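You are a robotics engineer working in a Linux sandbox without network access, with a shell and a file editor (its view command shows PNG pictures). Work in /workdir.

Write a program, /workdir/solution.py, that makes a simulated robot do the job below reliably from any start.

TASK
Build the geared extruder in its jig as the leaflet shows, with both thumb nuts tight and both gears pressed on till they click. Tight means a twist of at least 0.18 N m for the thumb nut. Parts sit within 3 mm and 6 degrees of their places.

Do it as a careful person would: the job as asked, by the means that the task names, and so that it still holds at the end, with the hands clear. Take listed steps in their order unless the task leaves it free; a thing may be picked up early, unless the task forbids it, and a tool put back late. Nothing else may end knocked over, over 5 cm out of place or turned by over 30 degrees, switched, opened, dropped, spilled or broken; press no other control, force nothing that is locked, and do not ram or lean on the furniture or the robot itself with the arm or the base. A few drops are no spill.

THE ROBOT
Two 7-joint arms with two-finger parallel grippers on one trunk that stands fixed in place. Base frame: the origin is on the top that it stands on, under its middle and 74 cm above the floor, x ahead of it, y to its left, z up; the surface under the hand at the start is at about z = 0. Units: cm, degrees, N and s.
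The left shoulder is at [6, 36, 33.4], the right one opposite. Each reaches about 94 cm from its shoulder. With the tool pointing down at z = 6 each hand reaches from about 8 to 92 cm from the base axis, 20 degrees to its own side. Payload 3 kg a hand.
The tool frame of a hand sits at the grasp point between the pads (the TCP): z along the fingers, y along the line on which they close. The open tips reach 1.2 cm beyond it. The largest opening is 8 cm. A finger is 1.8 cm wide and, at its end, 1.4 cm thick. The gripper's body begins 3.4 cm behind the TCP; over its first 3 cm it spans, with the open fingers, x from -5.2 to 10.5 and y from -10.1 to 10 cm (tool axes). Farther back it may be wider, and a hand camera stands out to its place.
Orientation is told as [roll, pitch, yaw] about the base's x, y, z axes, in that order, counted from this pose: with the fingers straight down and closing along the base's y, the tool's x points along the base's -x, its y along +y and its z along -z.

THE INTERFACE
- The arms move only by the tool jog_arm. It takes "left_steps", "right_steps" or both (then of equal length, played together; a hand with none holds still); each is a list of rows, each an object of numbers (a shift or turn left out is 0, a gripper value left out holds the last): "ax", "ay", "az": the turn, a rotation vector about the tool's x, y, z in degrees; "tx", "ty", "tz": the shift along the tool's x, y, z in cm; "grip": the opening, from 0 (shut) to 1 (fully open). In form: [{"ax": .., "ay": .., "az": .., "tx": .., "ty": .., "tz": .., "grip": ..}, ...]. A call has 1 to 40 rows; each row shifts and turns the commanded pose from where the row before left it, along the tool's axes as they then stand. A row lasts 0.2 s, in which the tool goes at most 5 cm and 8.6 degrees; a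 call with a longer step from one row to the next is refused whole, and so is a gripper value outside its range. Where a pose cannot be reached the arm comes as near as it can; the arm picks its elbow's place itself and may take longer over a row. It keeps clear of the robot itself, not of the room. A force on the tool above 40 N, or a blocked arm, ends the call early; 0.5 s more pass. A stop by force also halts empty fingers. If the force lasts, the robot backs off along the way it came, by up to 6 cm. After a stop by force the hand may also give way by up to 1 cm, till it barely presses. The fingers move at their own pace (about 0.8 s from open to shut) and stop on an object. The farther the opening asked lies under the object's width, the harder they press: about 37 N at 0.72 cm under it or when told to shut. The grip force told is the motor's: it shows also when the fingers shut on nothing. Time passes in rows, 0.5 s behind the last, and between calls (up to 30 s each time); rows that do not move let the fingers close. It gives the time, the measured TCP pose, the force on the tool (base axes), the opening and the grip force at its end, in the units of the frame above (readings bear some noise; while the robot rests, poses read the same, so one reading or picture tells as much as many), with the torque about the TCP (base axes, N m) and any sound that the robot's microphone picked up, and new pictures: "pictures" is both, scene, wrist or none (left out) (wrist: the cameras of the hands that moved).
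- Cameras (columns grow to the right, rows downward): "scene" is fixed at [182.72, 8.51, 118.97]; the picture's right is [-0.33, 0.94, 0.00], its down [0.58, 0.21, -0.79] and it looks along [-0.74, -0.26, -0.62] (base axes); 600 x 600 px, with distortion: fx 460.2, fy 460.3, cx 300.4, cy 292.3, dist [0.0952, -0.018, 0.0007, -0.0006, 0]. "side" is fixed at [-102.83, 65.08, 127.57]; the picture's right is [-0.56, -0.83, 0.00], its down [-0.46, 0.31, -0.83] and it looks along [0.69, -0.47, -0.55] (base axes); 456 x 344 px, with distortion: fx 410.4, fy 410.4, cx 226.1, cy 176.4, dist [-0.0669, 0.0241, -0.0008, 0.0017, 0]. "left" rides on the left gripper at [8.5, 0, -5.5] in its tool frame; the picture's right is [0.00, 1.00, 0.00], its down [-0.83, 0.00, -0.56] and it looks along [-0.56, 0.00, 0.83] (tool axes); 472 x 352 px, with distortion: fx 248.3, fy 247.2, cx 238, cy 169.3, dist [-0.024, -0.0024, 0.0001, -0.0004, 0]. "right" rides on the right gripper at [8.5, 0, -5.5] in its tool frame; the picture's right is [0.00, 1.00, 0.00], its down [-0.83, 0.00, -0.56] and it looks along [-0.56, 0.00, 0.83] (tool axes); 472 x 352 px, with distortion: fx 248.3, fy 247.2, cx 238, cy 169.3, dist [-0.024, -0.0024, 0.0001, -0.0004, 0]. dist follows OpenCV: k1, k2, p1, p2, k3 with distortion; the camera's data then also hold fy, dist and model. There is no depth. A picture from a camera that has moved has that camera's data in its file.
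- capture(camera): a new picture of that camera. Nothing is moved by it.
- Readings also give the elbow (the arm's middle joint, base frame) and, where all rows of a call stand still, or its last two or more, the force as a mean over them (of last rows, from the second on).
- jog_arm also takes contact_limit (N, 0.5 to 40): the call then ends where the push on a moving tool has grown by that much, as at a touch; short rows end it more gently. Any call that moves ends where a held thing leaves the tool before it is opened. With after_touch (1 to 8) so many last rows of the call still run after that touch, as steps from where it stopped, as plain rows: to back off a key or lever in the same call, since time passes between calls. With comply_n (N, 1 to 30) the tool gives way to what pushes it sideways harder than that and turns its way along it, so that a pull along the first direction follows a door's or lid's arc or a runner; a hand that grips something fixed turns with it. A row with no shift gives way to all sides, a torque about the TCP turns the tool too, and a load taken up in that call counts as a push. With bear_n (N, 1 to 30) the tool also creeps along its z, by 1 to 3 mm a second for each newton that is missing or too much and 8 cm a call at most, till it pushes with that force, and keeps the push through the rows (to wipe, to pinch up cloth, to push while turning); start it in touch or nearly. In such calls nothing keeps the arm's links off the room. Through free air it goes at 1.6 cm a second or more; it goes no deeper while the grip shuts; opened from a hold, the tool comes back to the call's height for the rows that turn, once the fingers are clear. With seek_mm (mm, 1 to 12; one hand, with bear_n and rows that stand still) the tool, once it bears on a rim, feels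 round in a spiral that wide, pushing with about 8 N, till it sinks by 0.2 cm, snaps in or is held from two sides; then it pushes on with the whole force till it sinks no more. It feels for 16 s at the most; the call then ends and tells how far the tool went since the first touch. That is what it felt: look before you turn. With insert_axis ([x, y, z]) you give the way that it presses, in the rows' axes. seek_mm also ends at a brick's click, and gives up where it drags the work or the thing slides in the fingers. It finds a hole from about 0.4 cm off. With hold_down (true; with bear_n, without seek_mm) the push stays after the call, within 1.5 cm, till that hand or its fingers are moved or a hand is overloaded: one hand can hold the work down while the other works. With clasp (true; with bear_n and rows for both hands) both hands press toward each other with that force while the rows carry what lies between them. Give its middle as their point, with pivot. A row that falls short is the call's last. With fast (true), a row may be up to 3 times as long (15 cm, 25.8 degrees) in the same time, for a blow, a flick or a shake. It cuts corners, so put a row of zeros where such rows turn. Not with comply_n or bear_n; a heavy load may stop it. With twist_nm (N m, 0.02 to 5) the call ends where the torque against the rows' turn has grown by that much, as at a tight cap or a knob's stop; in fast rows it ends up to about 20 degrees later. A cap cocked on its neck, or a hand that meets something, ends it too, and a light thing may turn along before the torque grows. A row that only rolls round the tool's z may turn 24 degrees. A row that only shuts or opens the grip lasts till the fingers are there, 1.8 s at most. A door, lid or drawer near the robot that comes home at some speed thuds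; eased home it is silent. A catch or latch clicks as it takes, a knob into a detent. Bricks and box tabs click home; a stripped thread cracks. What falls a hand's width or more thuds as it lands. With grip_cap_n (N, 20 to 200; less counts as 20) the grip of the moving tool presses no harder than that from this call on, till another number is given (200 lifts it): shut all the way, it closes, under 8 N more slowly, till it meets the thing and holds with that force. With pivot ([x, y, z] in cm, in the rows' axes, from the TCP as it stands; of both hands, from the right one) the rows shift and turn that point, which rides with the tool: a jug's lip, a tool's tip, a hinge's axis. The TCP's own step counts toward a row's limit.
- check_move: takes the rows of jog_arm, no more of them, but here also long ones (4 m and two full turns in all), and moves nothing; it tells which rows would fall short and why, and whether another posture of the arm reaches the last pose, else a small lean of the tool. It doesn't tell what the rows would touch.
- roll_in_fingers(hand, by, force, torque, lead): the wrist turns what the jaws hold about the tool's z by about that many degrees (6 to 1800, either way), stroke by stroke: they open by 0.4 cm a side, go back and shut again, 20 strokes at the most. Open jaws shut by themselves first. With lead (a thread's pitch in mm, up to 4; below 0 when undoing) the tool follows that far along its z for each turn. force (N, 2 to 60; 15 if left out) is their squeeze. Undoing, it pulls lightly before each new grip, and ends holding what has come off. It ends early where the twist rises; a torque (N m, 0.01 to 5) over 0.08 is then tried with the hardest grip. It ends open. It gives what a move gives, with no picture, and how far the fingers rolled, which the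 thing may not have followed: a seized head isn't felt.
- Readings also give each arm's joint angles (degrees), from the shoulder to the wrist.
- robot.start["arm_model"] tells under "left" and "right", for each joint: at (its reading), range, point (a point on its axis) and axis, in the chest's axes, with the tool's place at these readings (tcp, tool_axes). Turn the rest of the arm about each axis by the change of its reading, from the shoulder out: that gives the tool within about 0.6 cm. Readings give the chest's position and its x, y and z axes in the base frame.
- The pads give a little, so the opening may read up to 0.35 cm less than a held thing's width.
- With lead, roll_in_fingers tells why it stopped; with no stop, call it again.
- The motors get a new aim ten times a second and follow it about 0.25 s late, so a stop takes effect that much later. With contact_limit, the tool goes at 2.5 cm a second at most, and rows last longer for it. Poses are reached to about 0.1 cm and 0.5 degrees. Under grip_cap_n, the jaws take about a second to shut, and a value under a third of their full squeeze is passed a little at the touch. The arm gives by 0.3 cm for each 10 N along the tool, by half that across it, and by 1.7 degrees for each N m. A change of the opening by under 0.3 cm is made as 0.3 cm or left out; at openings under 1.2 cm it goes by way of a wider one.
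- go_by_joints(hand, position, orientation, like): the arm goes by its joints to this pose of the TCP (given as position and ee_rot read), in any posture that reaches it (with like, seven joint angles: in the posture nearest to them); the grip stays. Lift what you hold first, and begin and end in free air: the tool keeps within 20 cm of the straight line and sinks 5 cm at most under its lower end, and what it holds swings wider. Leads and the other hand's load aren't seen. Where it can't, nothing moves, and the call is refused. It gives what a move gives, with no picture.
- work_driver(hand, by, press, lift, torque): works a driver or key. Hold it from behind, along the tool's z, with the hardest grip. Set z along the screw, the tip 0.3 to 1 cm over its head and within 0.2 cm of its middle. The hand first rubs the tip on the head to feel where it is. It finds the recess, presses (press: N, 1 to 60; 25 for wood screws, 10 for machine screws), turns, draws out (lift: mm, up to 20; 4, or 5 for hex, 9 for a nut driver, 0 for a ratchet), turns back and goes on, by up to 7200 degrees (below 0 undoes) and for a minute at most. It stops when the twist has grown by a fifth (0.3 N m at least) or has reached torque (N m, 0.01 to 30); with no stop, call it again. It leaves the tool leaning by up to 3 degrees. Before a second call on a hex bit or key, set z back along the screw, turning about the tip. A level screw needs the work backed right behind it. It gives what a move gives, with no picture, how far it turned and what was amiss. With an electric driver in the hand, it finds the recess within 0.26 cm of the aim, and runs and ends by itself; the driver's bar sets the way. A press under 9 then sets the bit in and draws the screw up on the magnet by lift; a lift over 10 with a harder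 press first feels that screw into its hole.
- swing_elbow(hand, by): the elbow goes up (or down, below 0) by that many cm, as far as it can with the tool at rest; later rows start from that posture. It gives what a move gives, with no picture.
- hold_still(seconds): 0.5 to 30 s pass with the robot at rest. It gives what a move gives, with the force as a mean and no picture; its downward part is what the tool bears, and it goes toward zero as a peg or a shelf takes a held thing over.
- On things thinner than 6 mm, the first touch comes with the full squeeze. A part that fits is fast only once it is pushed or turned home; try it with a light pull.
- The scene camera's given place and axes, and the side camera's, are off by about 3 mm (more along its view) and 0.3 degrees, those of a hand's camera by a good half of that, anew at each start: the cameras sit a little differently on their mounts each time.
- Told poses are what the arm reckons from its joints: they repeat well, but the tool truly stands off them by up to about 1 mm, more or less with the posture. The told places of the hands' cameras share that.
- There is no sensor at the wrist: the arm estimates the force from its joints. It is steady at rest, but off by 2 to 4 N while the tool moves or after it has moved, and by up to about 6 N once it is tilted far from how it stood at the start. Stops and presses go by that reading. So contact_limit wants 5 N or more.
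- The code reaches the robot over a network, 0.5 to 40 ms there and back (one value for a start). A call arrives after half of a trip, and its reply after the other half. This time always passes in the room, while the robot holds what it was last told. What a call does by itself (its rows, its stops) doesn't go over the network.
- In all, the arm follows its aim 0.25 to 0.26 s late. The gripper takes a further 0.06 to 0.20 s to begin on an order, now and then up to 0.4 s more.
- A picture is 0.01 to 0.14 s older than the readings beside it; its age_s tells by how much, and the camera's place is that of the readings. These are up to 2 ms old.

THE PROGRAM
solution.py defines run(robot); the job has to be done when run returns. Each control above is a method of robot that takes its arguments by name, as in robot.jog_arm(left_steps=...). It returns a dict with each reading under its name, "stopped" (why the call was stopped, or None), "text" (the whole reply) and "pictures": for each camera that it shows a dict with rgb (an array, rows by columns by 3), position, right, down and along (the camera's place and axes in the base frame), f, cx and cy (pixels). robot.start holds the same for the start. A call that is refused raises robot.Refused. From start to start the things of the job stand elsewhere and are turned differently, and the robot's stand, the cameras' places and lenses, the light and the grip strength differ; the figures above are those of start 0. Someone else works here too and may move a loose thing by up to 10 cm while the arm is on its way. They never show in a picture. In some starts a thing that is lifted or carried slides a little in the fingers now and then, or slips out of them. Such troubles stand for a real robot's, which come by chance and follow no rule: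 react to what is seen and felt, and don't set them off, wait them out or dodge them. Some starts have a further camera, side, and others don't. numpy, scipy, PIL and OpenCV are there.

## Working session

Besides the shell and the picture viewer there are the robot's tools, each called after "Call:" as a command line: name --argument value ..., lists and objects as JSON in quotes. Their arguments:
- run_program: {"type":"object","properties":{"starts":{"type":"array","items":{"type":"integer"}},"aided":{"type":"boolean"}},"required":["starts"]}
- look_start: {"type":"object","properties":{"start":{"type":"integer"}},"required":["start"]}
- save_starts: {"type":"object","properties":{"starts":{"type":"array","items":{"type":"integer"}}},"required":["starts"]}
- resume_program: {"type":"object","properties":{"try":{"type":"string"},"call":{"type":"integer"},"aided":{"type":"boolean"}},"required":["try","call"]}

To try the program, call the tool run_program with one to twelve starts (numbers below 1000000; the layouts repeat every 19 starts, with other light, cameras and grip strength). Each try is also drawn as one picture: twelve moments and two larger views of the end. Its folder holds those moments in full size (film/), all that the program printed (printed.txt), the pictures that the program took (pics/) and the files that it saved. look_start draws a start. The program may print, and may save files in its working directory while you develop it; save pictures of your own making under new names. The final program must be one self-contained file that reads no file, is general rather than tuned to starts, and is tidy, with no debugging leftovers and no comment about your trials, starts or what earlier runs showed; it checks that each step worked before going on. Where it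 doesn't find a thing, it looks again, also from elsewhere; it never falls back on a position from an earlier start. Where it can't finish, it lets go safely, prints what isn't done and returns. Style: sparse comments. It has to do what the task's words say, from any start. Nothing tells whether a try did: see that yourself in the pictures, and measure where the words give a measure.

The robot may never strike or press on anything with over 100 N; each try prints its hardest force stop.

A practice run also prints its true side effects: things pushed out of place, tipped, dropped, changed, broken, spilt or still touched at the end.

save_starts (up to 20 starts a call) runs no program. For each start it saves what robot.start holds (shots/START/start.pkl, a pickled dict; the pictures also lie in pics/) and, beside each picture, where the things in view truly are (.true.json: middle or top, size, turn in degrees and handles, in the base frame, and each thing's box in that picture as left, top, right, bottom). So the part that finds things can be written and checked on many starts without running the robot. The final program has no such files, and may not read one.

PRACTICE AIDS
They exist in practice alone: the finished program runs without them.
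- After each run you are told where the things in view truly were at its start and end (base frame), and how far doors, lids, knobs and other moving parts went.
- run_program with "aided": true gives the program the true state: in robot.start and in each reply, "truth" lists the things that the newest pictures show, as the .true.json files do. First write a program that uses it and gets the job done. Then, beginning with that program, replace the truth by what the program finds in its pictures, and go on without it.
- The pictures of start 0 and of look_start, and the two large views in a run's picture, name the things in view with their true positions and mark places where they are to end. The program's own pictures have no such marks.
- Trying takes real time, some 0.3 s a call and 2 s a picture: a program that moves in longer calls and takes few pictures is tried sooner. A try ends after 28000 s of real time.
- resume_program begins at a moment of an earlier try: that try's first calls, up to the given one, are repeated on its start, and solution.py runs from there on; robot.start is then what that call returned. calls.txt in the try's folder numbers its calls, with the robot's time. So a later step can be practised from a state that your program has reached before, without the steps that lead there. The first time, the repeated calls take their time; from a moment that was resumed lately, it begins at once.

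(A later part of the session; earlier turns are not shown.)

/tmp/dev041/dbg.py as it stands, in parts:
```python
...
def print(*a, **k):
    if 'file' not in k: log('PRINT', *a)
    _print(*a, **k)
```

View /tmp/a.jpg

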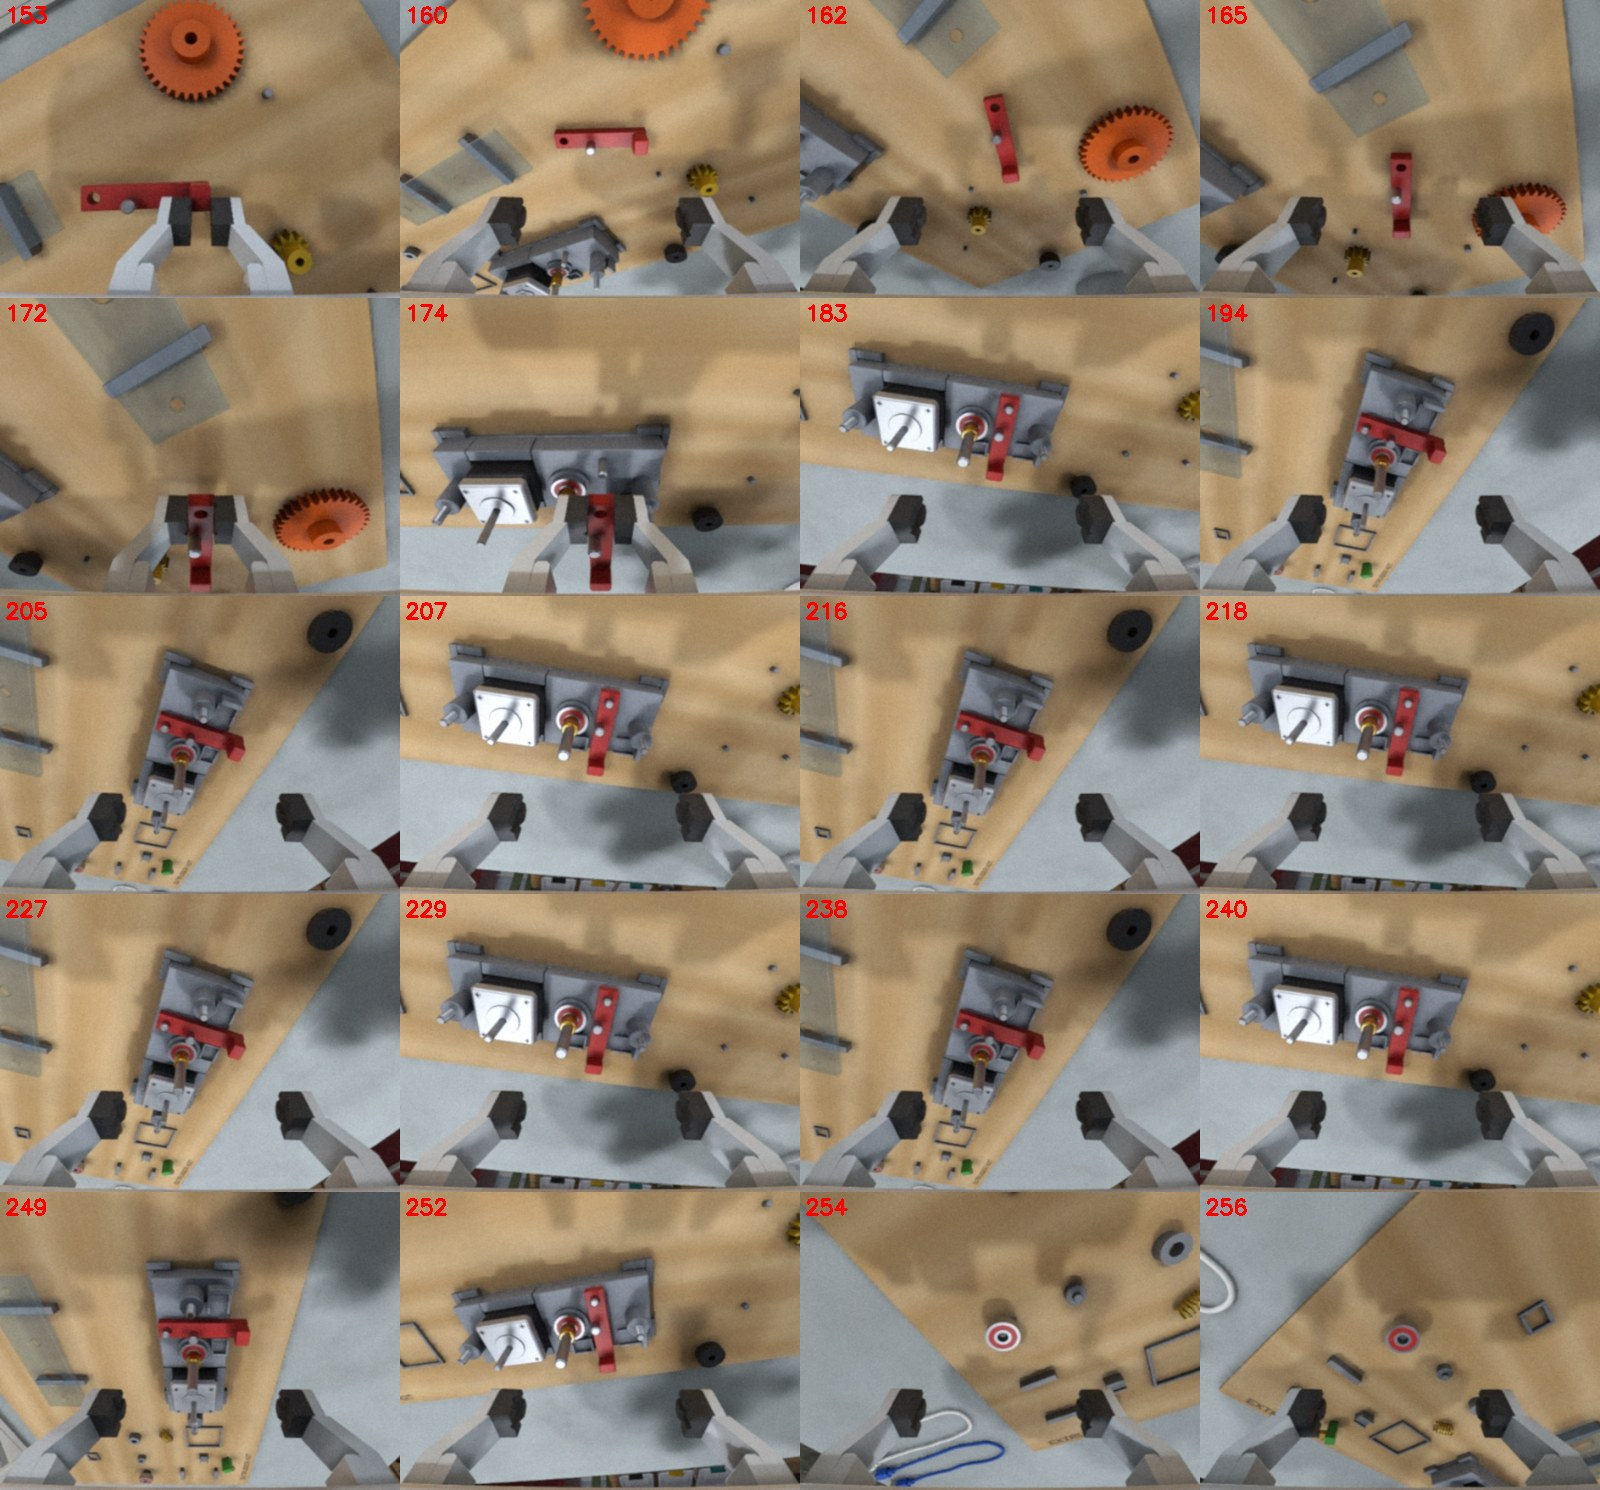

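```bash
cd /workdir && sed -n 962,1170p solution.py && sed -n 1325,1460p solution.py
```

```text
            found.append((score + 0.06, T))
        if len(kind.alike) == 1:
            twins = [T for T in best_of(found)[1] @ kind.shape.half_turns() if kind.fallen or T[2, 2] > 0]
            found += [fit for T in twins for fit in fits(T, [T[:3, :3]], 0.2)]
        return best_of(found)
# ---------------------------------------------------------------- the arms

CAMERA = np.array([8.5, 0, -5.5])
GAZE = np.array([-0.56, 0, 0.83])
ROW = ("tx", "ty", "tz", "ax", "ay", "az")
UPPER_ARM, FOREARM = 32.7, 39.3
OPEN = 8.0
TOUCH = 6.0


class Mishap(Exception):
    """Something did not work, and can be tried again."""


def tool_axes(yaw, pitch=0.0):
    return rot(EZ * yaw) @ rot(EY * pitch) @ DOWN


def camera_pose(place, R):
    return pose(np.asarray(place, float) - R @ CAMERA, R)


def surface(x0, x1, y0, y1, z0, z1, step):
    """Points on the sides of a box in the tool's axes, and on its face toward the finger tips."""
    x, y, z = np.meshgrid(*(np.linspace(a, b, 2 + int((b - a) / step)) for a, b in ((x0, x1), (y0, y1), (z0, z1))))
    return np.stack([x, y, z], -1)[(x == x0) | (x == x1) | (y == y0) | (y == y1) | (z == z1)]


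PALM = np.concatenate([surface(-2, 2, -10.2, 10.2, -3.6, -3.4, 0.9), surface(-3, 3, -10.3, 10.3, -9, -5, 2),
                       surface(-5.2, -2.9, -2, 2, -6, -4.3, 0.9), surface(7.2, 10.7, -2, 2, -8, -4.7, 0.9),
                       surface(-6, 7, -6, 6, -20, -10, 3), surface(-4.5, 4.5, -4.5, 4.5, -29, -21, 3)])


@lru_cache(None)
def finger_points(width, gap):
    """Points on the room that the fingers take between these openings."""
    x, share, z = surface(-1, 1, 0, 2, -2.7, 1.2, 0.36).T
    back = ramp(z, 1.2, -2.2)
    y = width / 2 + share / 2 * ((gap - width) / 2 + 1.45 + 1.2 * back)
    half = np.c_[x * (0.87 + 0.18 * back), y, z]
    return np.r_[half, half * [1, -1, 1]]


def eased(n):
    """Shares of a way for about n rows that start and end gently."""
    rows = np.arange(int(np.ceil(n)) + 3 if n > 1 else 1 + int(3 * n))
    speed = np.minimum(np.minimum(rows + 1, rows[::-1] + 0.5), 3)
    return np.cumsum(speed) / speed.sum()


class Arm:
    def __init__(self, robot, side):
        self.robot, self.side = robot, side
        self.sign = 1 if side == "left" else -1
        self.shoulder = np.array([6, 36 * self.sign, 33.4])
        self.home = pose((50, 44 * self.sign, 34), DOWN)
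        self.calibrated, self.woods = False, []
        self.load = self.held = self.width = None  # the part in the fingers, its pose in the tool's axes, its width
        self.clicked = False
        self.read(robot.start)
        self.posture = self.joints
        self.mount = inv(self.T) @ camera_of(robot.start["pictures"][side])

    def read(self, reply):
        position, angles, self.gap = (reply[f"{self.side}_{k}"] for k in ("position", "ee_rot", "finger_gap"))
        self.T = pose(position, Rotation.from_euler("xyz", angles, degrees=True).as_matrix() @ DOWN)
        self.force, self.torque = (np.array(reply[f"{self.side}_{k}"]) for k in ("ft_force", "wrist_torque"))
        self.elbow, self.joints = reply[f"{self.side}_elbow"], reply[f"{self.side}_joint angles"]
        self.clicked |= any(sound in str(reply.get("heard")) for sound in ("snap", "click"))
        if self.load:
            self.load.T = self.T @ self.held
            if self.gap < max(self.width - 0.45, 0.1):
                self.load = None
                raise Mishap("it slipped out of the fingers")
        return reply

    def _wrist(self, tools):
        """The wrist's middle, and the direction from it to the hand's axis."""
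        along = tools[..., :3, 2]
        out = tools[..., :3, 3] - 20.7 * along - self.shoulder
        across = unit(out - along * np.sum(out * along, -1)[..., None])
        return self.shoulder + out - 8.8 * across, across

    def twist(self, tools):
        """The last joint's angle from the middle of its range."""
        x, y = (np.sum(self._wrist(tools)[1] * tools[..., :3, i], -1) for i in (0, 1))
        return wrap(np.degrees(np.arctan2(-y, -x)) + 45 * self.sign)

    def bend(self, tools):
        """How far the hand is bent inward and sideways from the forearm's line, with the elbow up."""
        out = self._wrist(tools)[0] - self.shoulder
        stretch, ahead = norm(out), unit(out * (1, 1, 0))
        corner = np.arccos(np.clip((stretch ** 2 + FOREARM ** 2 - UPPER_ARM ** 2) / (2 * stretch * FOREARM), -1, 1))
        forearm = np.degrees(np.arccos(-out[..., 2] / stretch) - corner) - 12
        along = tools[..., :3, 2]
        hand = np.degrees(np.arctan2(np.sum(along * ahead, -1), -along[..., 2]))
        return forearm - hand, np.degrees(np.arcsin(np.abs(np.cross(ahead, along)[..., 2]).clip(0, 1)))

    def strain(self, tools):
        """A cost that grows toward the limits of the arm, and is infinite beyond them."""
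        wrist = self._wrist(tools)[0] - self.shoulder
        stretch, twist = norm(wrist), np.abs(self.twist(tools))
        elbow = (wrist[..., 2] + np.sqrt(np.maximum((UPPER_ARM + FOREARM) ** 2 - stretch ** 2, 0))) * 0.45
        inward, sideways = self.bend(tools)
        crossing = norm((tools[..., :3, 3] - self.shoulder * (1, -1, 1))[..., :2])
        cost = (ramp(stretch, 68, 71) + 4 * ramp(stretch, 71, 71.8) + ramp(twist, 120, 150) + twist / 500
                + 1.5 * ramp(inward, 10, -15) + 2 * ramp(crossing, 34, 26))
        if self.side == "right":  # this arm reaches over the leaflet
            cost = cost + 3 * ramp(elbow, 2, -3)
        steady = (inward > -15) & (sideways < np.maximum(1.5, 1.3 * (inward - 5)))
        apart = (crossing > 22) & (tools[..., 1, 3] * self.sign > -24)
        return np.where((stretch < 71.8) & (stretch > 24) & (twist < 150) & steady & apart, cost, np.inf)

    def wrist_points(self, tools):
        wrist, across = self._wrist(tools)
        axis = np.cross(tools[:, :3, 2], across)
        grid = product(np.arange(-6, 12.1, 2), np.arange(-5, 5.1, 2))
        return np.stack([wrist + a * axis + b * across - 5.5 * EZ for a, b in grid], 1)

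    def lifts(self, relief, tools, width, gap):
        """For each margin, how far the hand has to be raised from each pose to be clear."""
        bulk = np.concatenate([apply_each(tools, PALM), self.wrist_points(tools)], 1)
        return np.maximum(relief.lifts(apply_each(tools, finger_points(width, gap))), relief.lifts(bulk)[[3, 3, 3, 4, 4]])

    def way(self, start, end, stride=3.5):
        """Poses along a way that curves round the shoulder, on which the hand turns as its last joint allows."""
        ends = []
        for T in (start, end):
            x, y, z = T[:3, 3] - self.shoulder
            bearing = np.degrees(np.arctan2(y, x))
            R = rot(-EZ * bearing) @ T[:3, :3]
            lean, about = swing(-EZ, R[:, 2]), self.twist(T) - 45 * self.sign
            ends.append(np.r_[np.hypot(x, y), z, bearing, about + wrap(yaw_of(lean.T @ R @ DOWN) - about), rotvec(lean)])
        change, most = ends[1] - ends[0], np.abs(ends).max(0)
        sweep = np.radians(abs(change[2]))
        length = norm(np.r_[change[:2], most[0] * sweep])
        angle = abs(change[2] + change[3]) + norm(change[4:]) + norm(most[4:]) * sweep
        return [pose(self.shoulder, yaw=bearing) @ pose((out, 0, z), rot(lean) @ tool_axes(yaw))
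                for out, z, bearing, yaw, *lean in ends[0] + eased(max(length / stride, angle / 8))[:, None] * change]

    def raise_elbow(self):
        """Puts the elbow up again if it has wandered to a side."""
        out = unit(self._wrist(self.T)[0] - self.shoulder)
        aside = np.cross(out, self.elbow - self.shoulder)
        if angle_between(np.cross(out, EZ), aside) > 22 and norm(aside) > 4:
            self.read(self.robot.swing_elbow(hand=self.side, by=30))

    def untangle(self):
        """Goes back to the usual posture if the wrist has flipped over."""
        if abs(self.joints[4]) > 90:
            self.rise(max(0, 34 - self.T[2, 3]), 3)
            self.read(self.robot.go_by_joints(hand=self.side, position=self.home[:3, 3].tolist(),
                                              orientation=[0, 0, 0], like=self.posture))

    def jog(self, rows, **options):
        return self.read(self.robot.jog_arm(**{f"{self.side}_steps": rows}, **options))

    def follow(self, poses, **options):
        steps = [inv(a) @ b for a, b in zip([self.T] + poses, poses)]
        rows = [dict(zip(ROW, np.r_[step[:3, 3], rotvec(step)].tolist())) for step in steps]
        for first in range(0, len(rows), 40):
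            reply = self.jog(rows[first:first + 40], **options)
            if reply["stopped"]:
                break
        return reply

    def move(self, T, stride=3.5, **options):
        return self.follow(self.way(self.T, T, stride), **options)

    def feel(self, T, stride=0.4):
        """Moves slowly; tells whether it touched something on the way."""
        return bool(self.move(T, stride, contact_limit=TOUCH)["stopped"])

    def off(self, T):
        return norm(self.T[:3, 3] - T[:3, 3]) + 0.03 * norm(rotvec(inv(self.T) @ T))

    def settle(self, T):
        """Goes slowly to a pose, in a second go if the first falls short; tells whether nothing was in the way."""
        return not any(self.off(T) > 0.14 and self.feel(T) for _ in range(2))

    def rise(self, by, stride=0.6):
        goal = shifted(self.T, EZ * by)
        if all(self.move(goal, stride)["stopped"] for _ in range(3)):
            raise Mishap("the hand cannot be raised")

    def grip(self, gap, **options):
        return self.jog([{"grip": float(np.clip(gap / OPEN, 0, 1))}, {}], **options)

    def look(self):
        picture = self.jog([{}], pictures="wrist")["pictures"][self.side]
        wood = wood_colour(picture["rgb"])
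        if wood is not None:
            self.woods.append(wood)
        return View(picture, self.T, self.gap, self.mount, np.median(self.woods, 0) if self.woods else WOOD)


# ---------------------------------------------------------------- grasps

Plan = namedtuple("Plan", "cost arm index width gap pick relabel")
PALM_CORNERS = PALM[ConvexHull(PALM).vertices]
ROLLS = (0, -12, 12)  # the jaws square up a part that they meet this much askew


@lru_cache(None)
class Builder:
    def __init__(self, robot):
        self.robot = robot
        self.arms = Arm(robot, "left"), Arm(robot, "right")
        self.world = None
        self.built, self.shunned = {}, []

    # ---- getting about

    def go(self, poses):
        reply = self.arm.follow(poses)
        if reply["stopped"] or self.arm.off(poses[-1]) > 1.5:
            raise Mishap(f"the arm did not get there ({reply['stopped']})")
        self.arm.raise_elbow()

    def travel(self, goal):
        """Goes up, across and down, high enough to clear any loose part wherever it has been put."""
        arm, start = self.arm, self.arm.T
        relief = Relief(self.world.bodies(arm.load) if self.world else [], pole=6)  # the arm itself avoids the pole
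        loose = [p for p in self.world.loose() if p is not arm.load] if self.world else []
        floor = max([apply(p.T, p.shape.corners)[:, 2].max() for p in loose if p.kind is not SHAFT], default=0)
        cargo = apply(arm.held, arm.load.shape.wire) if arm.load else EZ[None] * 1.2
        stride = 2.5 if arm.load else 4.0
        for height in np.arange(min(start[2, 3], goal[2, 3]), 50):
            high = [shifted(T, EZ * max(0, height - T[2, 3])) for T in (start, goal)]
            way = np.array(arm.way(*high, 0.8))
            lowest = apply_each(way, cargo)
            if max(arm.lifts(relief, way, 0, round(arm.gap, 1))[-1].max(), relief.lifts(lowest)[-1].max(),
                   floor - lowest[..., 2].min()) < -1:
                break
        corners = [start] + high + [goal]
        legs = [arm.way(a, b, stride) for a, b in zip(corners, corners[1:]) if not np.allclose(a, b)]
        self.go(sum(legs, []) or [goal])

    def use(self, arm):
        if arm is not self.arm:
            self.travel(self.arm.home)
            self.arm = arm
        if not arm.calibrated:
            self.calibrate([])

    def look_from(self, tool):
        self.travel(tool)
        return self.arm.look()

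    # ---- looking

    def calibrate(self, views):
        """Finds how the camera sits on the hand, from views all round the frame."""
        arm, frame = self.arm, self.world.frame
        views = list(views)
        for yaw, pitch in ((0, 25), (0, 0), (-90, 0), (-175, 0)):
            R = tool_axes(yaw * arm.sign, pitch)
            views.append(self.look_from(camera_pose(frame.middle() - 17 * R @ GAZE, R)))
        T, arm.mount = calibrate(views, frame.T, arm.mount)
        self.world.move_kit(T)
        arm.calibrated = True

    def wide_view(self, x, y):
        """A view from high over this point, or from as near to there as the arm gets."""
        options = list(product(range(-20, 21), (20, 10, 0)))
        tools = np.array([camera_pose((x + ahead, y, 29), tool_axes(0, pitch)) for ahead, pitch in options])
        costs = self.arm.strain(tools) + [abs(ahead) + 0.25 * (20 - pitch) for ahead, pitch in options]
        return self.look_from(tools[costs.argmin()])

    def survey_views(self, aside=0.0):
        x, y, _ = apply(self.world.board.T, (0, -6, 0))
        return [self.wide_view(x + ahead, y + aside) for ahead in (-32, -14, 4, 21)]

    def find_kit(self):
        for arm in self.arms:
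            arm.rise(max(0, arm.home[2, 3] - arm.T[2, 3]), 3.5)
        self.arms[1].move(self.arms[1].home)
        for x, y in ((40, 0), (50, 12), (30, 12), (45, -12)):
            overview = self.look_from(camera_pose((x, y, 42), tool_axes(0, 20)))
            score, T = find_frame(overview)
            if score > 0.3:
                break
        else:
            raise Mishap("the frame is not to be seen")
        world = self.world = World(T)
        self.calibrate([overview])
        world.board.T = world.frame.T
        views = self.survey_views()
        world.fit_furniture([overview] + views)
        for kind in WANTED:
            score, T = world.spot(kind, views)
            if score > 1.4 * kind.sure:
                world.parts.append(Body(kind, T))

    def viewpoints(self, arm, part):
        """The tool's poses from which the arm can see the part closely, with a cost for each."""
        place, near = part.middle(), 13.5 + 0.6 * part.shape.radius()
        outward = unit(np.cross(place - arm.shoulder, EZ))
        tools, costs = [], []
        for yaw, lean, farther in product(range(0, 360, 20), (-20, 0, 15, 30), (0, 3, 7)):
            R = rot(outward * lean) @ tool_axes(yaw)
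            eye = place - (near + farther) * R @ GAZE
            tools.append(camera_pose(eye, R))
            costs.append(0.015 * abs(lean) + 0.2 * farther + 2 * ramp(angle_between(R @ GAZE, -EZ), 40, 70)
                         + 4 * self.world.hidden_share(part, eye))
        tools = np.array(tools)
        clear = arm.lifts(self.world.relief(), tools, 0, OPEN)[-1] < -1
        return tools, np.where(clear, costs + arm.strain(tools), np.inf)

    def close_views(self, part):
        tools, costs = self.viewpoints(self.arm, part)
        if np.isfinite(costs).sum() < 4:
            self.use(self.arms[self.arm is self.arms[0]])
            tools, costs = self.viewpoints(self.arm, part)
        views = []
        for _ in range(2 * np.isfinite(costs).any()):
            best = np.argmin(costs + np.abs(self.arm.twist(tools) - self.arm.twist(self.arm.T)) / 150)
            try:
                views.append(self.look_from(tools[best]))
            except Mishap as mishap:
                print(f"Looking at the {part.kind.name}: {mishap}")
            costs = costs + 4 * ramp(norm(tools[:, :3, :3] @ GAZE - tools[best, :3, :3] @ GAZE), 0.7, 0)
        return views

    def study(self, part):
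        """Takes a close look at a part; tells whether it is there."""
        world, views = self.world, self.close_views(part)
        if norm(part.middle() - world.frame.middle()) < 9:
            world.follow_frame(views)
        score, T = world.examine(part, views)
        place = apply(T, part.shape.middle())
        needed = 1.5 if norm(place - part.middle()) > 0.8 else 1.2 if part.seat is None else 0.7
        twin = any(p.kind is part.kind and norm(p.middle() - place) < 0.6 for p in world.bodies(part))
        if twin or score < needed * part.kind.sure + 0.1 * (part.kind in (BEARING, IDLER)):
            return False
        part.T = T
        return True

    def search(self, kind, near=None):
```

```bash
cd /workdir && sed -n 205,372p solution.py; cat dev/mk.py; cat dev/ed.py
```

```text
# ---------------------------------------------------------------- the kit
# The kit's axes: origin under the frame's middle, x toward the motor's end, y toward FRONT.

BOARD = 0.8
DECK, POST_TOP, STUD_TOP, COVER_TOP = 2.2, 4.4, 5.65, 5.0
MOTOR_X, SHAFT_X, STUDS_X = 3.19, -1.31, (-6.52, 6.61)
PIVOT, SOCKET, IDLER_PIN = (-3.71, -2.1), (-1.81, 2.25), (0.32, 2.1)
ALONG_X, ALONG_Y = pose(R=rot(EY * 90)), pose(R=rot(EX * -90))


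def frame_shape():
    s = Shape(0.2)
    s.box(-7.77, 0.97, -2.96, 2.96, 0, DECK, edges="")
    s.box(5.41, 7.77, -2.96, 2.96, 0, DECK, edges="")
    for y in (-2.96, 2.21):
        s.box(0.9, 5.5, y, y + 0.75, 0, DECK, edges="")
    s.box(0.9, 5.5, -2.3, 2.3, 0, 0.5, edges="")
    s.loop(level(rectangle(-7.77, 7.77, -2.96, 2.96), DECK))
    s.loop(level(rectangle(0.97, 5.41, -2.21, 2.21), DECK))
    s.cylinder(1.495, DECK, 2.6, SHAFT_X, edges="t")
    s.ring(1.235, 2.6, SHAFT_X)
    x, y = SOCKET
    s.box(x - 0.93, x + 0.93, y - 0.73, y + 0.73, DECK, 2.71, edges="t")
    s.loop(level(rectangle(x - 0.77, x + 0.77, y - 0.57, y + 0.57), 2.71))
    for x in STUDS_X:
        s.cylinder(0.795, DECK, POST_TOP, x)
        s.cylinder(0.3, POST_TOP, STUD_TOP, x, edges="s")
    s.cylinder(0.3, DECK, 3.55, *PIVOT, edges="s")
    s.cylinder(0.2, 3.55, 3.7, *PIVOT, edges="t")
    s.box(-7.27, -6.88, 1.2, 2.82, DECK, 3.24, edges="ts")
    for y in (1.24, 2.77):
        s.box(-6.88, -5.06, y - 0.08, y + 0.08, DECK, 2.61, edges="t")
    return s


def board_shape():
    s = Shape(0.5)
    s.box(-34, 34, -24.5, 9.5, -BOARD, 0, edges="t")
    for x0, x1, y0, y1 in ((13.9, 19.1, -1.6, 3.6), (21.4, 23.6, -17.9, -16.1)):
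        for wall in ((x0, x1, y0, y0 + 0.3), (x0, x1, y1 - 0.3, y1), (x0, x0 + 0.3, y0, y1), (x1 - 0.3, x1, y0, y1)):
            s.box(*wall, 0, 0.45, edges="t")
    s.box(21.2, 22.8, 0.3, 1.7, 0, 0.9, edges="t")
    for y in (3.2, -2.6):
        s.box(26.2, 29.6, y - 0.35, y + 0.35, 0, 0.8, edges="t")
    for x in (-4.4, 4.4):
        s.box(x - 0.4, x + 0.4, -17.8, -12.2, 0, 1.0, edges="t")
    for x in (-8.45, 6.1):
        for y in (-3.65, 1.6):
            s.box(x, x + 2.35, y, y + 2.05, 0, 0.7, edges="")
    s.cylinder(0.89, 0, 0.9, 16.5, -9)
    for x in (22.5, 28):
        s.cylinder(0.6, 0, 0.8, x, -9)
        s.cylinder(0.3, 0.8, 1.4, x, -9)
    for x, y in ((-23.5, 2), (-16.5, 2), (-16.5, -6), (-24, -14)):
        s.cylinder(0.28, 0, 0.6, x, y)
    return s


def leaflet_shape():
    """Origin at the middle of its lower edge; it leans back toward -y."""
    s = Shape(0.6)
    slope = pose(R=rot(EX * -62))
    s.box(-21, 21, -29.7, 0, -0.4, 0, at=slope, edges="t")
    s.box(-24, 24, -29.6, -0.1, -0.4, -0.1, at=slope, edges="")  # a margin: its ends are seldom in view
    return s


def finger_shape(gap):
    """The fingers, in the tool's axes."""
    s = Shape()
    for turn in spins(2):
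        at = turn @ pose(EY * gap / 2, np.c_[EY, EZ, EX])
        s.box(0, 1.5, -0.55, 1.2, -0.9, 0.9, at=at, edges="")
        s.prism(np.array([[0.8, -3.4], [2.7, -3.4], [2.7, -2], [1.5, -0.2], [0.5, -0.5]]), -1.05, 1.05, at, "")
    return s


def motor_shape():
    s = Shape()
    a, c = 1.99, 1.86
    outline = np.array([[a, -c], [a, c], [c, a], [-c, a], [-a, c], [-a, -c], [-c, -a], [c, -a]])
    s.prism(outline, 0.06, 0.95, edges="b")
    s.prism(outline, 0.95, 3.05, tint=True)
    s.prism(outline, 3.05, 3.76, edges="t")
    s.cylinder(1.08, 3.76, 4.04, edges="t")
    s.cylinder(0.245, 4.04, 6.35, edges="ts")
    for x, y in rectangle(-1.55, 1.55, -1.55, 1.55):
        s.ring(0.13, 3.87, x, y)
    return s


def bearing_shape():
    s = Shape(0.12)
    s.cylinder(1.19, 0, 0.8)
    s.cylinder(0.98, -0.004, 0.804, edges="", tint=True)
    s.cylinder(0.6, -0.008, 0.808, edges="")
    for z in (0, 0.8):
        for radius in (0.98, 0.6, 0.39):
            s.ring(radius, z)
    return s


def shaft_shape():
    s = Shape(0.1)
    s.cylinder(0.385, 0, 0.9, edges="bs")
    s.cylinder(0.6, 0.9, 1.9, tint=True)
    s.cylinder(0.385, 1.9, 4.8, edges="ts")
    return s


def idler_shape():
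    s = Shape(0.12)
    s.box(-0.7, 0.7, -0.69, 6.4, 0, 0.8, tint=True)
    s.box(-0.7, 0.58, 5.3, 6.38, 0.8, 1.99, edges="ts", tint=True)
    s.cylinder(0.372, 0.8, 1.7, *IDLER_PIN, edges="bs")
    s.cylinder(0.3, 1.7, 1.82, *IDLER_PIN, edges="t")
    for z in (0, 0.8):
        s.ring(0.325, z)
    return s


def guide_shape():
    s = Shape(0.1)
    s.box(-0.7, 0.7, -0.5, 0.5, 0, 2.0, tint=True)
    fitting = shifted(ALONG_Y, (-0.25, 0, 1.24))
    s.cylinder(0.44, 0.5, 1.15, at=fitting, edges="s")
    s.cylinder(0.32, 1.15, 1.53, at=fitting, edges="ts", tint=True)
    return s


def spring_shape():
    s = Shape(0.1)
    s.cylinder(0.55, -1.0, 1.0, at=ALONG_X, tint=True)
    return s


def cover_shape():
    s = Shape(0.2)
    s.box(-7.8, 7.8, -2.2, 2.2, 0, 0.6)
    for x, radius in ((STUDS_X[0], 0.37), (STUDS_X[1], 0.37), (SHAFT_X, 0.47), (MOTOR_X, 1.2)):
        s.cylinder(radius, 0, 0.6, x, edges="t")
    return s


def nut_shape():
    s = Shape(0.12)
    s.cylinder(0.7, 0, 0.5, edges="bs", tint=True)
    s.cylinder(1.3, 0.5, 1.5, tint=True)
    for z in (0, 1.5):
        s.ring(0.32, z)
    return s


def gear_shape(teeth, root, tip, hub, bore):
    s = Shape(0.13)
    s.cylinder(root, 0, 1.0, edges="", tint=True)
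    s.cylinder(hub, 1.0, 2.1, edges="ts", tint=True)
    for z in (0, 2.1):
        s.ring(bore, z)
    tooth = np.array([[root - 0.03, -0.19], [tip, -0.05], [tip, 0.05], [root - 0.03, 0.19]])
    for i in range(teeth):
        at = pose(yaw=360 * i / teeth)
        s.prism(tooth, 0, 1.0, at, edges="", tint=True)
        for z, flank in product((0, 1.0), (tooth[:2], tooth[2:])):
            s.line(*apply(at, level(flank, z)))
    return s


"""mk.py [final] [stop=N] [state=runs/x/stateNNN.pkl] [exp=file]"""
import sys,glob,base64,zlib
a=dict((x.split('=')+[1])[:2] for x in sys.argv[1:])
s=''.join(open(f).read() for f in sorted(glob.glob('/workdir/dev/p[0-9]_*.py')))
if 'final' not in a:
    s+=open('/workdir/dev/dbg.py').read()+'LIMIT=%s\n'%a.get('limit',4500)+'STOP=%s\nSTATE=%r\n'%(a.get('stop',99),base64.b64encode(zlib.compress(open(a['state'],'rb').read())) if 'state' in a else None)+open('/workdir/dev/hooks.py').read()
    if 'exp' in a: s+=open(a['exp']).read()
open('/workdir/solution.py','w').write(s);compile(s,'solution','exec');print(len(s.splitlines()),'lines')
import os,runpy,ast,builtins
os.chdir('/tmp');g=runpy.run_path('/workdir/solution.py');t=ast.parse(s)
stored={n.id for n in ast.walk(t) if isinstance(n,ast.Name) and not isinstance(n.ctx,ast.Load)}|{n.arg for n in ast.walk(t) if isinstance(n,ast.arg)}|{n.name for n in ast.walk(t) if isinstance(n,(ast.FunctionDef,ast.ExceptHandler))}
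bad={n.id for n in ast.walk(t) if isinstance(n,ast.Name)}-stored-set(g)-set(dir(builtins))-{'experiment'}
attrs=stored|{n.attr for n in ast.walk(t) if isinstance(n,ast.Attribute) and isinstance(n.ctx,ast.Store)}
bad|={n.attr for n in ast.walk(t) if isinstance(n,ast.Attribute) and ast.unparse(n.value) in('self','arm','self.arm','world','self.world','part')}-attrs
print('loads; undefined:',bad)
def sub(p,*pairs):
    import glob
    p=glob.glob('/workdir/dev/'+p+'*.py')[0];s=open(p).read()
    for a,b in zip(pairs[::2],pairs[1::2]):
        assert a in s,a
        s=s.replace(a,b)
    open(p,'w').write(s)
def between(p,a,b,new):
    import glob
    p=glob.glob('/workdir/dev/'+p+'*.py')[0];s=open(p).read();i=s.index(a);j=s.index(b,i+1) if b else len(s)
    open(p,'w').write(s[:i]+new+s[j:])
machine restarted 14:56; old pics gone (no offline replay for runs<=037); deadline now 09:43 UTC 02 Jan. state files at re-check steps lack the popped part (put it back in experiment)
added: hob grip, second look at seat, green seeds. 038 = aided stress3 (tips guide before step 11 and 12) starts 72-80,85,87,88
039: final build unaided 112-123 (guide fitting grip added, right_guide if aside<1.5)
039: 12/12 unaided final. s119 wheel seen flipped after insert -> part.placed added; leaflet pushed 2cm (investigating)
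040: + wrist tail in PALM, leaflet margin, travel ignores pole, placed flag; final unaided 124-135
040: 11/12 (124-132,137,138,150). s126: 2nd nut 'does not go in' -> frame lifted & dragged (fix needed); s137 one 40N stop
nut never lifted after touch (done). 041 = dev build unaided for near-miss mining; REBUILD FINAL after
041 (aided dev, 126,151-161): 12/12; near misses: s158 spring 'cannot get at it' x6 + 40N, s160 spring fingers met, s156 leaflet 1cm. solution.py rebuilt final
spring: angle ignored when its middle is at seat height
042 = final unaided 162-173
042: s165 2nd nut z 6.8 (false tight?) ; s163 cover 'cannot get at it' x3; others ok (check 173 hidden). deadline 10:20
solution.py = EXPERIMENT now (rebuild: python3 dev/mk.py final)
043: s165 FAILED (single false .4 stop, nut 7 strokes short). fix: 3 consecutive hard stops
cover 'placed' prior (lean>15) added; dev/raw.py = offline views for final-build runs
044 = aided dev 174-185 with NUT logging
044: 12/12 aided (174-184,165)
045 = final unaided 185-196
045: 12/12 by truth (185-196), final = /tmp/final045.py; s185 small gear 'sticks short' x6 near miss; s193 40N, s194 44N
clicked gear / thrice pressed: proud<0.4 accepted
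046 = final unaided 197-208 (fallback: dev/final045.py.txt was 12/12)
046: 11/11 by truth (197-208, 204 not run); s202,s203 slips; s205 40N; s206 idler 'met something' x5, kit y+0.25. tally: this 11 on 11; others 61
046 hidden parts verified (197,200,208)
```

```bash
cd /workdir && cat > solution.py <<'E'
def run(robot):
    print(robot.start["text"])
    r = robot.jog_arm(right_steps=[{}]*3, pictures="both")
    print(r["text"])
E
```

```text
(no output)
```

Call:
resume_program --try "046_start206" --call 189

```text
start 206: the program ran to its end; ended at 476 s after 1 calls; force stops 0; side effects: ex lever is still touched; picture: runs/047_start206/film.png
truly, at the start (base frame, cm): extruder motor middle [41.6, 14.9, 4.0], turned -174.0 degrees; sealed bearing middle [75.7, -3.0, 2.0], turned -180.0 degrees; drive shaft middle [64.2, -3.0, 3.4], turned -180.0 degrees; idler arm middle [75.0, -19.4, 1.6], turned -60.0 degrees; sealed bearing middle [70.2, -3.0, 2.0], turned -180.0 degrees; idler spring middle [63.3, 1.6, 1.4], turned 30.0 degrees; filament guide middle [71.3, 11.1, 1.8], turned 128.0 degrees; cover plate middle [47.7, -9.0, 2.1], turned -180.0 degrees; thumb nut middle [34.1, 12.6, 1.6], turned 84.0 degrees; thumb nut middle [15.9, 1.1, 1.6], turned 122.0 degrees; small gear middle [27.9, 2.0, 1.9], turned 13.0 degrees; large gear middle [26.8, -13.2, 1.9], turned 176.0 degrees; extruder leaflet middle [49.1, -31.5, 13.3], turned -179.0 degrees; extruder frame middle [47.7, 6.0, 3.6], turned -180.0 degrees; extruder kit board middle [47.7, -1.5, 1.0], turned -180.0 degrees
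truly, at the end (base frame, cm): extruder motor middle [50.8, 6.0, 4.5], turned -90.0 degrees; sealed bearing middle [75.7, -3.0, 2.0], turned -180.0 degrees; drive shaft middle [46.5, 6.0, 5.6], turned -105.0 degrees; idler arm middle [44.0, 6.8, 4.0], turned 180.0 degrees; sealed bearing middle [46.4, 6.0, 3.4], turned -120.0 degrees; idler spring middle [63.3, 1.6, 1.4], turned 30.0 degrees; filament guide middle [71.3, 11.1, 1.8], turned 128.0 degrees; cover plate middle [47.7, -9.0, 2.1], turned -180.0 degrees; thumb nut middle [34.1, 12.6, 1.6], turned 84.0 degrees; thumb nut middle [15.9, 1.1, 1.6], turned 122.0 degrees; small gear middle [27.9, 2.0, 1.9], turned 13.0 degrees; large gear middle [26.8, -13.2, 1.9], turned 176.0 degrees; extruder frame middle [47.7, 6.0, 3.6], turned -180.0 degrees; extruder kit board middle [47.7, -1.5, 1.0], turned -180.0 degrees; extruder leaflet middle [49.1, -31.5, 13.3], turned -179.0 degrees
clock: 474.7
left_position: [49.99, 44.0, 34.1]
left_ee_rot: [0.2, -0.2, -0.2]
left_ft_force: [-2.3, -1.0, -1.5]
left_wrist_torque: [0.21, -0.24, -0.09]
left_finger_gap: 8.0
left_grasp_force: 0.1
left_joint angles: [22.8, -20.9, -30.8, 136.3, -12.1, 62.1, -0.8]
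left_elbow: [3.39, 41.69, 65.5]
right_position: [43.98, 4.13, 6.03]
right_ee_rot: [0.2, 0.0, -1.0]
right_ft_force: [1.9, 0.5, 0.1]
right_wrist_torque: [-0.06, 0.42, -0.11]
right_finger_gap: 1.2
right_grasp_force: 0.1
right_joint angles: [55.4, 28.1, -8.1, 125.9, 8.9, 26.4, 41.2]
right_elbow: [19.49, -18.5, 57.39]
right joints allow a turn about the tool's z of: [110.0, -300.0]
chest position: [-0.0, 0.0, 33.39]
chest axes: [[1.0, 0.0, 0.0], [0.0, 1.0, 0.0], [0.0, 0.0, 1.0]]
stopped in row 7 (right hand): the force on the tool changed by as much as was asked; the commanded pose now lies on the row's line, as far along as the tool got
clock: 475.8
left_position: [49.99, 44.0, 34.1]
left_ee_rot: [0.2, -0.2, -0.2]
left_ft_force: [-2.4, -1.0, -1.6]
left_mean force: [-2.23, -1.05, -1.65]
left_wrist_torque: [0.21, -0.25, -0.09]
left_finger_gap: 8.0
left_grasp_force: 0.2
left_joint angles: [22.8, -20.9, -30.8, 136.3, -12.1, 62.1, -0.8]
left_elbow: [3.39, 41.69, 65.5]
right_position: [43.98, 4.13, 6.03]
right_ee_rot: [0.2, 0.0, -1.0]
right_ft_force: [1.9, 0.5, -0.1]
right_mean force: [1.86, 0.48, -0.04]
right_wrist_torque: [-0.07, 0.44, -0.11]
right_finger_gap: 1.2
right_grasp_force: 0.0
right_joint angles: [55.4, 28.1, -8.2, 125.8, 8.9, 26.4, 41.3]
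right_elbow: [19.49, -18.5, 57.39]
right joints allow a turn about the tool's z of: [110.0, -300.0]
chest position: [-0.0, 0.0, 33.39]
chest axes: [[1.0, 0.0, 0.0], [0.0, 1.0, 0.0], [0.0, 0.0, 1.0]]
```

```bash
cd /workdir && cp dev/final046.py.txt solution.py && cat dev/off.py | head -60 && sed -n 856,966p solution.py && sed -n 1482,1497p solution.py
```

```text
"""offline replay: exec this. events(run) -> list of Ev(name, part, views, world, truth, call, load)"""
import glob,pickle,sys,types
sys.path.insert(0,'/workdir/dev')
for _f in sorted(glob.glob('/workdir/dev/p[0-9]_*.py')): exec(compile(open(_f).read(),_f,'exec'))
from util import load,tile,save
np.set_printoptions(precision=2,suppress=True,linewidth=200)
KINDS={k.name:k for k in WANTED}
NM = {'motor': 'extruder motor', 'bearing': 'sealed bearing', 'spring': 'idler spring'}
def mkworld(s):
    w=World(s['frame']);w.board.T=s['board'];w.leaflet.T=s['leaflet']
    for n,T,seat in s['parts']:
        w.parts.append(Body(KINDS[n],T));w.parts[-1].seat=seat
    return w
class Ev:
    def __init__(s,run,pics,e):
        s.run=run;s.name,pi,s.metas,s.state,s.truth=e;s.pics=pics;s.world=mkworld(s.state);s.call=s.state['calls']
        s.part=s.world.parts[pi] if isinstance(pi,int) else s.world.frame if pi is None else None
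        s.kind=s.part.kind if s.part else KINDS[pi]
    @property
    def views(s):
        if not hasattr(s,'_v'): s._v=[View(load(s.pics[i]),T,gap,s.state['arms'][side=='right'][0],wood) for i,T,gap,side,wood in s.metas]
        return s._v
    def true(s,T=None,kind=None):
        kind=kind or s.kind;T=s.part.T if T is None else T
        c=[t for t in s.truth if t['name']==NM.get(kind.name,kind.name)];m=apply(T,kind.shape.middle())
        return min(c,key=lambda t:norm(m-t['centre'])) if c else None
def events(run,name=None,kind=None):
    d='/workdir/runs/'+run;ev=pickle.load(open(d+'/events.pkl','rb'))
    pics=sorted([f for f in glob.glob(d+'/pics/*.png') if '/000_' not in f and ('left' in f or 'right' in f)],key=lambda f:int(f.split('/')[-1].split('_')[0]))
    import json
    P=np.array([json.load(open(f[:-3]+'json'))['position'] for f in pics]);ms={m[0]:m for e in ev for m in e[2]};found={};off=0
    for i in sorted(ms):
        while norm(P[i+off]-apply(ms[i][1],CAMERA))>.8: off+=1
        found[i]=pics[i+off]
    pics=found
    out=[Ev(run,pics,e) for e in ev if name in (None,e[0])]
    return [e for e in out if kind in (None,e.kind)]
def brief(T): return '%s yaw %.1f tilt %.1f' % (T[:3, 3], yaw_of(T), angle_between(EZ, T[:3, 2]))
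def draw(v,centre,r,items=(),px=400,text=''):
    """items: (sight,T)"""
    c=v.project(np.asarray(centre,float));k=px/(2*r);M=np.array([[k,0,px/2-k*c[0]],[0,k,px/2-k*c[1]]])
    im=cv2.warpAffine(v.image.clip(0,255).astype(np.uint8),M,(px,px),flags=cv2.INTER_CUBIC)
    for (sg,T),col in zip(items,[(0,255,255),(255,0,255),(0,255,0)]*5):
        for p in sg.edges(T)[1]:
            x,y=np.rint(M@np.r_[p,1]).astype(int)
            if 0<x<px and 0<y<px: im[y-1:y+1,x-1:x+1]=col
    cv2.putText(im,text,(3,14),0,.5,(255,255,255),1);return im
    def fit_furniture(self, views):
        sights = [Sight(v, KIT_BOARD, self.board.middle(), [self.frame]) for v in views]
        self.board.T = refine(sights, self.board.T, spread=(0.3, 0.3, 0.02, 0.01, 0.01, 1), reaches=(4, 3, 2, 2))
        sights = [Sight(v, LEAFLET, self.leaflet.middle(), []) for v in views]
        for reach, step in ((8, 0.4), (2, 0.2)):
            shifts = lattice((reach, reach / 2, 0), step) @ self.board.T[:3, :3].T
            yaws = np.arange(-4, 4.1) * reach / 8
            self.leaflet.T = best_of(match(sights, self.leaflet.T @ pose(yaw=a), shifts) for a in yaws)[1]
        self.leaflet.T = refine(sights, self.leaflet.T, spread=(3, 3, 0.02, 0.02, 0.02, 3), reaches=(9, 7, 5, 4, 3, 2))

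    def track(self, body, views, reach=0.3, turn=0.1):
        """Follows a small sideways shift of a body; gives the score and the pose."""
        sights = self.sights(views, body.kind, body.middle(), body)
        if not sights:
            return 0.0, body.T
        _, T = match(sights, body.T, lattice((reach, reach, 0), 0.05))
        T = refine(sights, T, body.T, (reach / 6, reach / 6, 0.001, 0.005, 0.005, turn), reaches=(3, 2, 2, 1.5))
        return match(sights, T)[0], T

    def follow_frame(self, views):
        score, T = self.track(self.frame, views)
        if score < 1.8 * FRAME.sure:
            far_score, far = self.track(self.frame, views, 2.0, 1.0)
            score, T = best_of([(score, T), (far_score - 0.1, far)])
        if score > FRAME.sure:
            self.move_kit(T)

    def seeds(self, kind, views, relief, fallen):
        """Places where something of the kind's colour lies on the table, the board or the kit."""
        known = [b for b in self.bodies(self.board) if b.kind is not COVER]
        if fallen:
            known = [b for b in known if b.kind.colour in (None, kind.colour)]
        places = []
        for view in views:
            for end in view.blobs(kind.colour.split()[0], 0.8, *PATCHES[kind], known):
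                ray = np.linspace(view.T[:3, 3], end, 300)
                place = ray[np.argmax(relief.lifts(ray[:, None])[0] > -0.9)]
                if self.beyond_board(place) < 30 and all(norm(place - p) > 1 for p in places):
                    places.append(place)
        return places

    def spot(self, kind, views, dismissed=(), fallen=False):
        """The likeliest pose of a part of this kind that is not yet known, with its score."""
        others = [p.middle() for p in self.parts if p.kind is kind] + list(dismissed)
        best = 0.0, None
        for holder in HOLDERS.get(kind, ()):
            T = self.board.T @ pose(holder)
            place = apply(T, kind.shape.middle())
            sights = self.sights(views, kind, place)
            if sights and all(norm(place - p) > 1.5 for p in others):
                best = best_of([best, match(sights, T, lattice((0.3, 0.3, 0), 0.06))])
        if best[0] > kind.sure:
            return 1.0, best[1]
        reach = 3.0 if kind is MOTOR else 0.8 + 0.25 * kind.shape.radius()
        relief = self.relief()
        for place in self.seeds(kind, views, relief, fallen):
            nearest = sorted(views, key=lambda v: norm(v.project(place) - v.centre))[:3]
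            sights = self.sights(nearest, kind, place)
            shifts = lattice((reach, reach, 0.45 * (len(sights) > 1)), 0.15)
            turns = (kind.upright + kind.fallen * fallen) * bool(sights)
            tries = [match(sights, self.resting(kind, place, R, place[2] - 0.85), shifts) for R in turns]
            for score, T in sorted(tries, key=lambda t: -t[0])[:2]:
                if score > 0.6 * max(best[0], kind.sure):
                    score, T = climb(sights, T, [EX, EY, EZ], [EX, EY, EZ][:1 + min(len(sights), 2)], (14, 7))
                    if all(norm(apply(T, kind.shape.middle()) - p) > 1.5 for p in others):
                        unsupported = abs(relief.lifts(apply(T, kind.shape.wire))[0])
                        seen = max(sight.share(T) for sight in sights)
                        best = best_of([best, (score * ramp(unsupported, 2.5, 0.7) * ramp(seen, 0, 0.55), T)])
        return best

    def examine(self, part, views):
        """The part's pose in close views, with the score for it."""
        kind, sights = part.kind, self.sights(views, part.kind, part.middle(), part)
        if not sights:
            return 0.0, part.T
        relief = self.relief(part)

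        def doubt_of(T):
            stays = (part.worked or part.placed) and norm((apply(T, kind.shape.middle()) - part.middle())[:2]) < 0.8
            tilt = kind.tilt(T, part.T)
            overturned = (0.25 if stays else 0.08 if kind is NUT else 0.01) * (tilt > 135)
            leaning = 0.08 * (part.placed and tilt > 15)
            return overturned + leaning + 0.3 * min(abs(relief.to_rest(apply(T, kind.shape.wire))), 0.4)

        def fits(start, turns, reach):
            shifts = lattice((reach, reach, 0.35 * reach), reach / 8)
            _, T = best_of(match(sights, turned(kind.shape, start, R), shifts) for R in turns)
            free = refine(sights, climb(sights, T, [EX, EY, EZ], [EX, EY, EZ], (12, 5))[1])
            flat = refine(sights, kind.levelled(free), spread=(1, 1, 1, 0.01, 0.01, 10))
            lying = shifted(flat, EZ * relief.to_rest(apply(flat, kind.shape.wire)))
            _, lying = match(sights, lying, lattice((0.5, 0.5, 0), 0.05))
            lying = refine(sights, lying, spread=(1, 1, 0.001, 0.01, 0.01, 10))
            for T, doubt in ((flat, 0), (lying, 0.01), (free, 0.02 + (norm(rotvec(flat @ inv(free))[:2]) < 4))):
                yield match(sights, T)[0] - doubt - doubt_of(T), T

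        groups = [turns for turns in ([part.T[:3, :3]], kind.upright, kind.fallen) if turns]
        found = [fit for turns in groups for fit in fits(part.T, turns, 0.8)]
        score, T = best_of(found)
        if score < 2.2 * kind.sure:
            groups += [[rot(S[:3, 0] * lean) @ T[:3, :3] for S in spins(12)] for lean in (25, 50)]
            found += [(score - 0.02, T) for turns in groups[1:] for score, T in fits(part.T, turns, 1.5)]
            T = best_of(found)[1]
            for rest in kind.rests[1:]:
                found += [(score - 0.02, T) for score, T in fits(T, [S[:3, :3] @ rest for S in spins(24)], 0.8)]
        if part.seat is not None:
            score, T = self.track(part, views, 0.2, 1.0)
            found.append((score + 0.06, T))
        if len(kind.alike) == 1:
            twins = [T for T in best_of(found)[1] @ kind.shape.half_turns() if kind.fallen or T[2, 2] > 0]
            found += [fit for T in twins for fit in fits(T, [T[:3, :3]], 0.2)]
        return best_of(found)
    def seat_of(self, step):
        frame = self.world.frame.T
        T = frame @ pose(step.seat)
        if step.on:
            place = apply(self.built[step.on].T, np.subtract(step.seat, STEPS[step.on].seat) + EZ * step.entry)
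            T = shifted(T, (place - T[:3, 3]) * (1, 1, 0))
        if step.kind is WHEEL:  # its teeth go between those of the small gear
            phase = wrap(yaw_of(inv(frame) @ self.built["small gear"].T), PINION.period)
            T = T @ pose(yaw=-phase * WHEEL.period / PINION.period)
        return T @ pose(yaw=-1.0 * (step.kind is IDLER))

    def entered(self, part, step):
        aside, proud, angle = misfit(part, self.seat_of(step))
        return aside < 0.6 and -0.6 < proud < step.entry + 0.25 and angle < 45

    def free_places(self, part):
```

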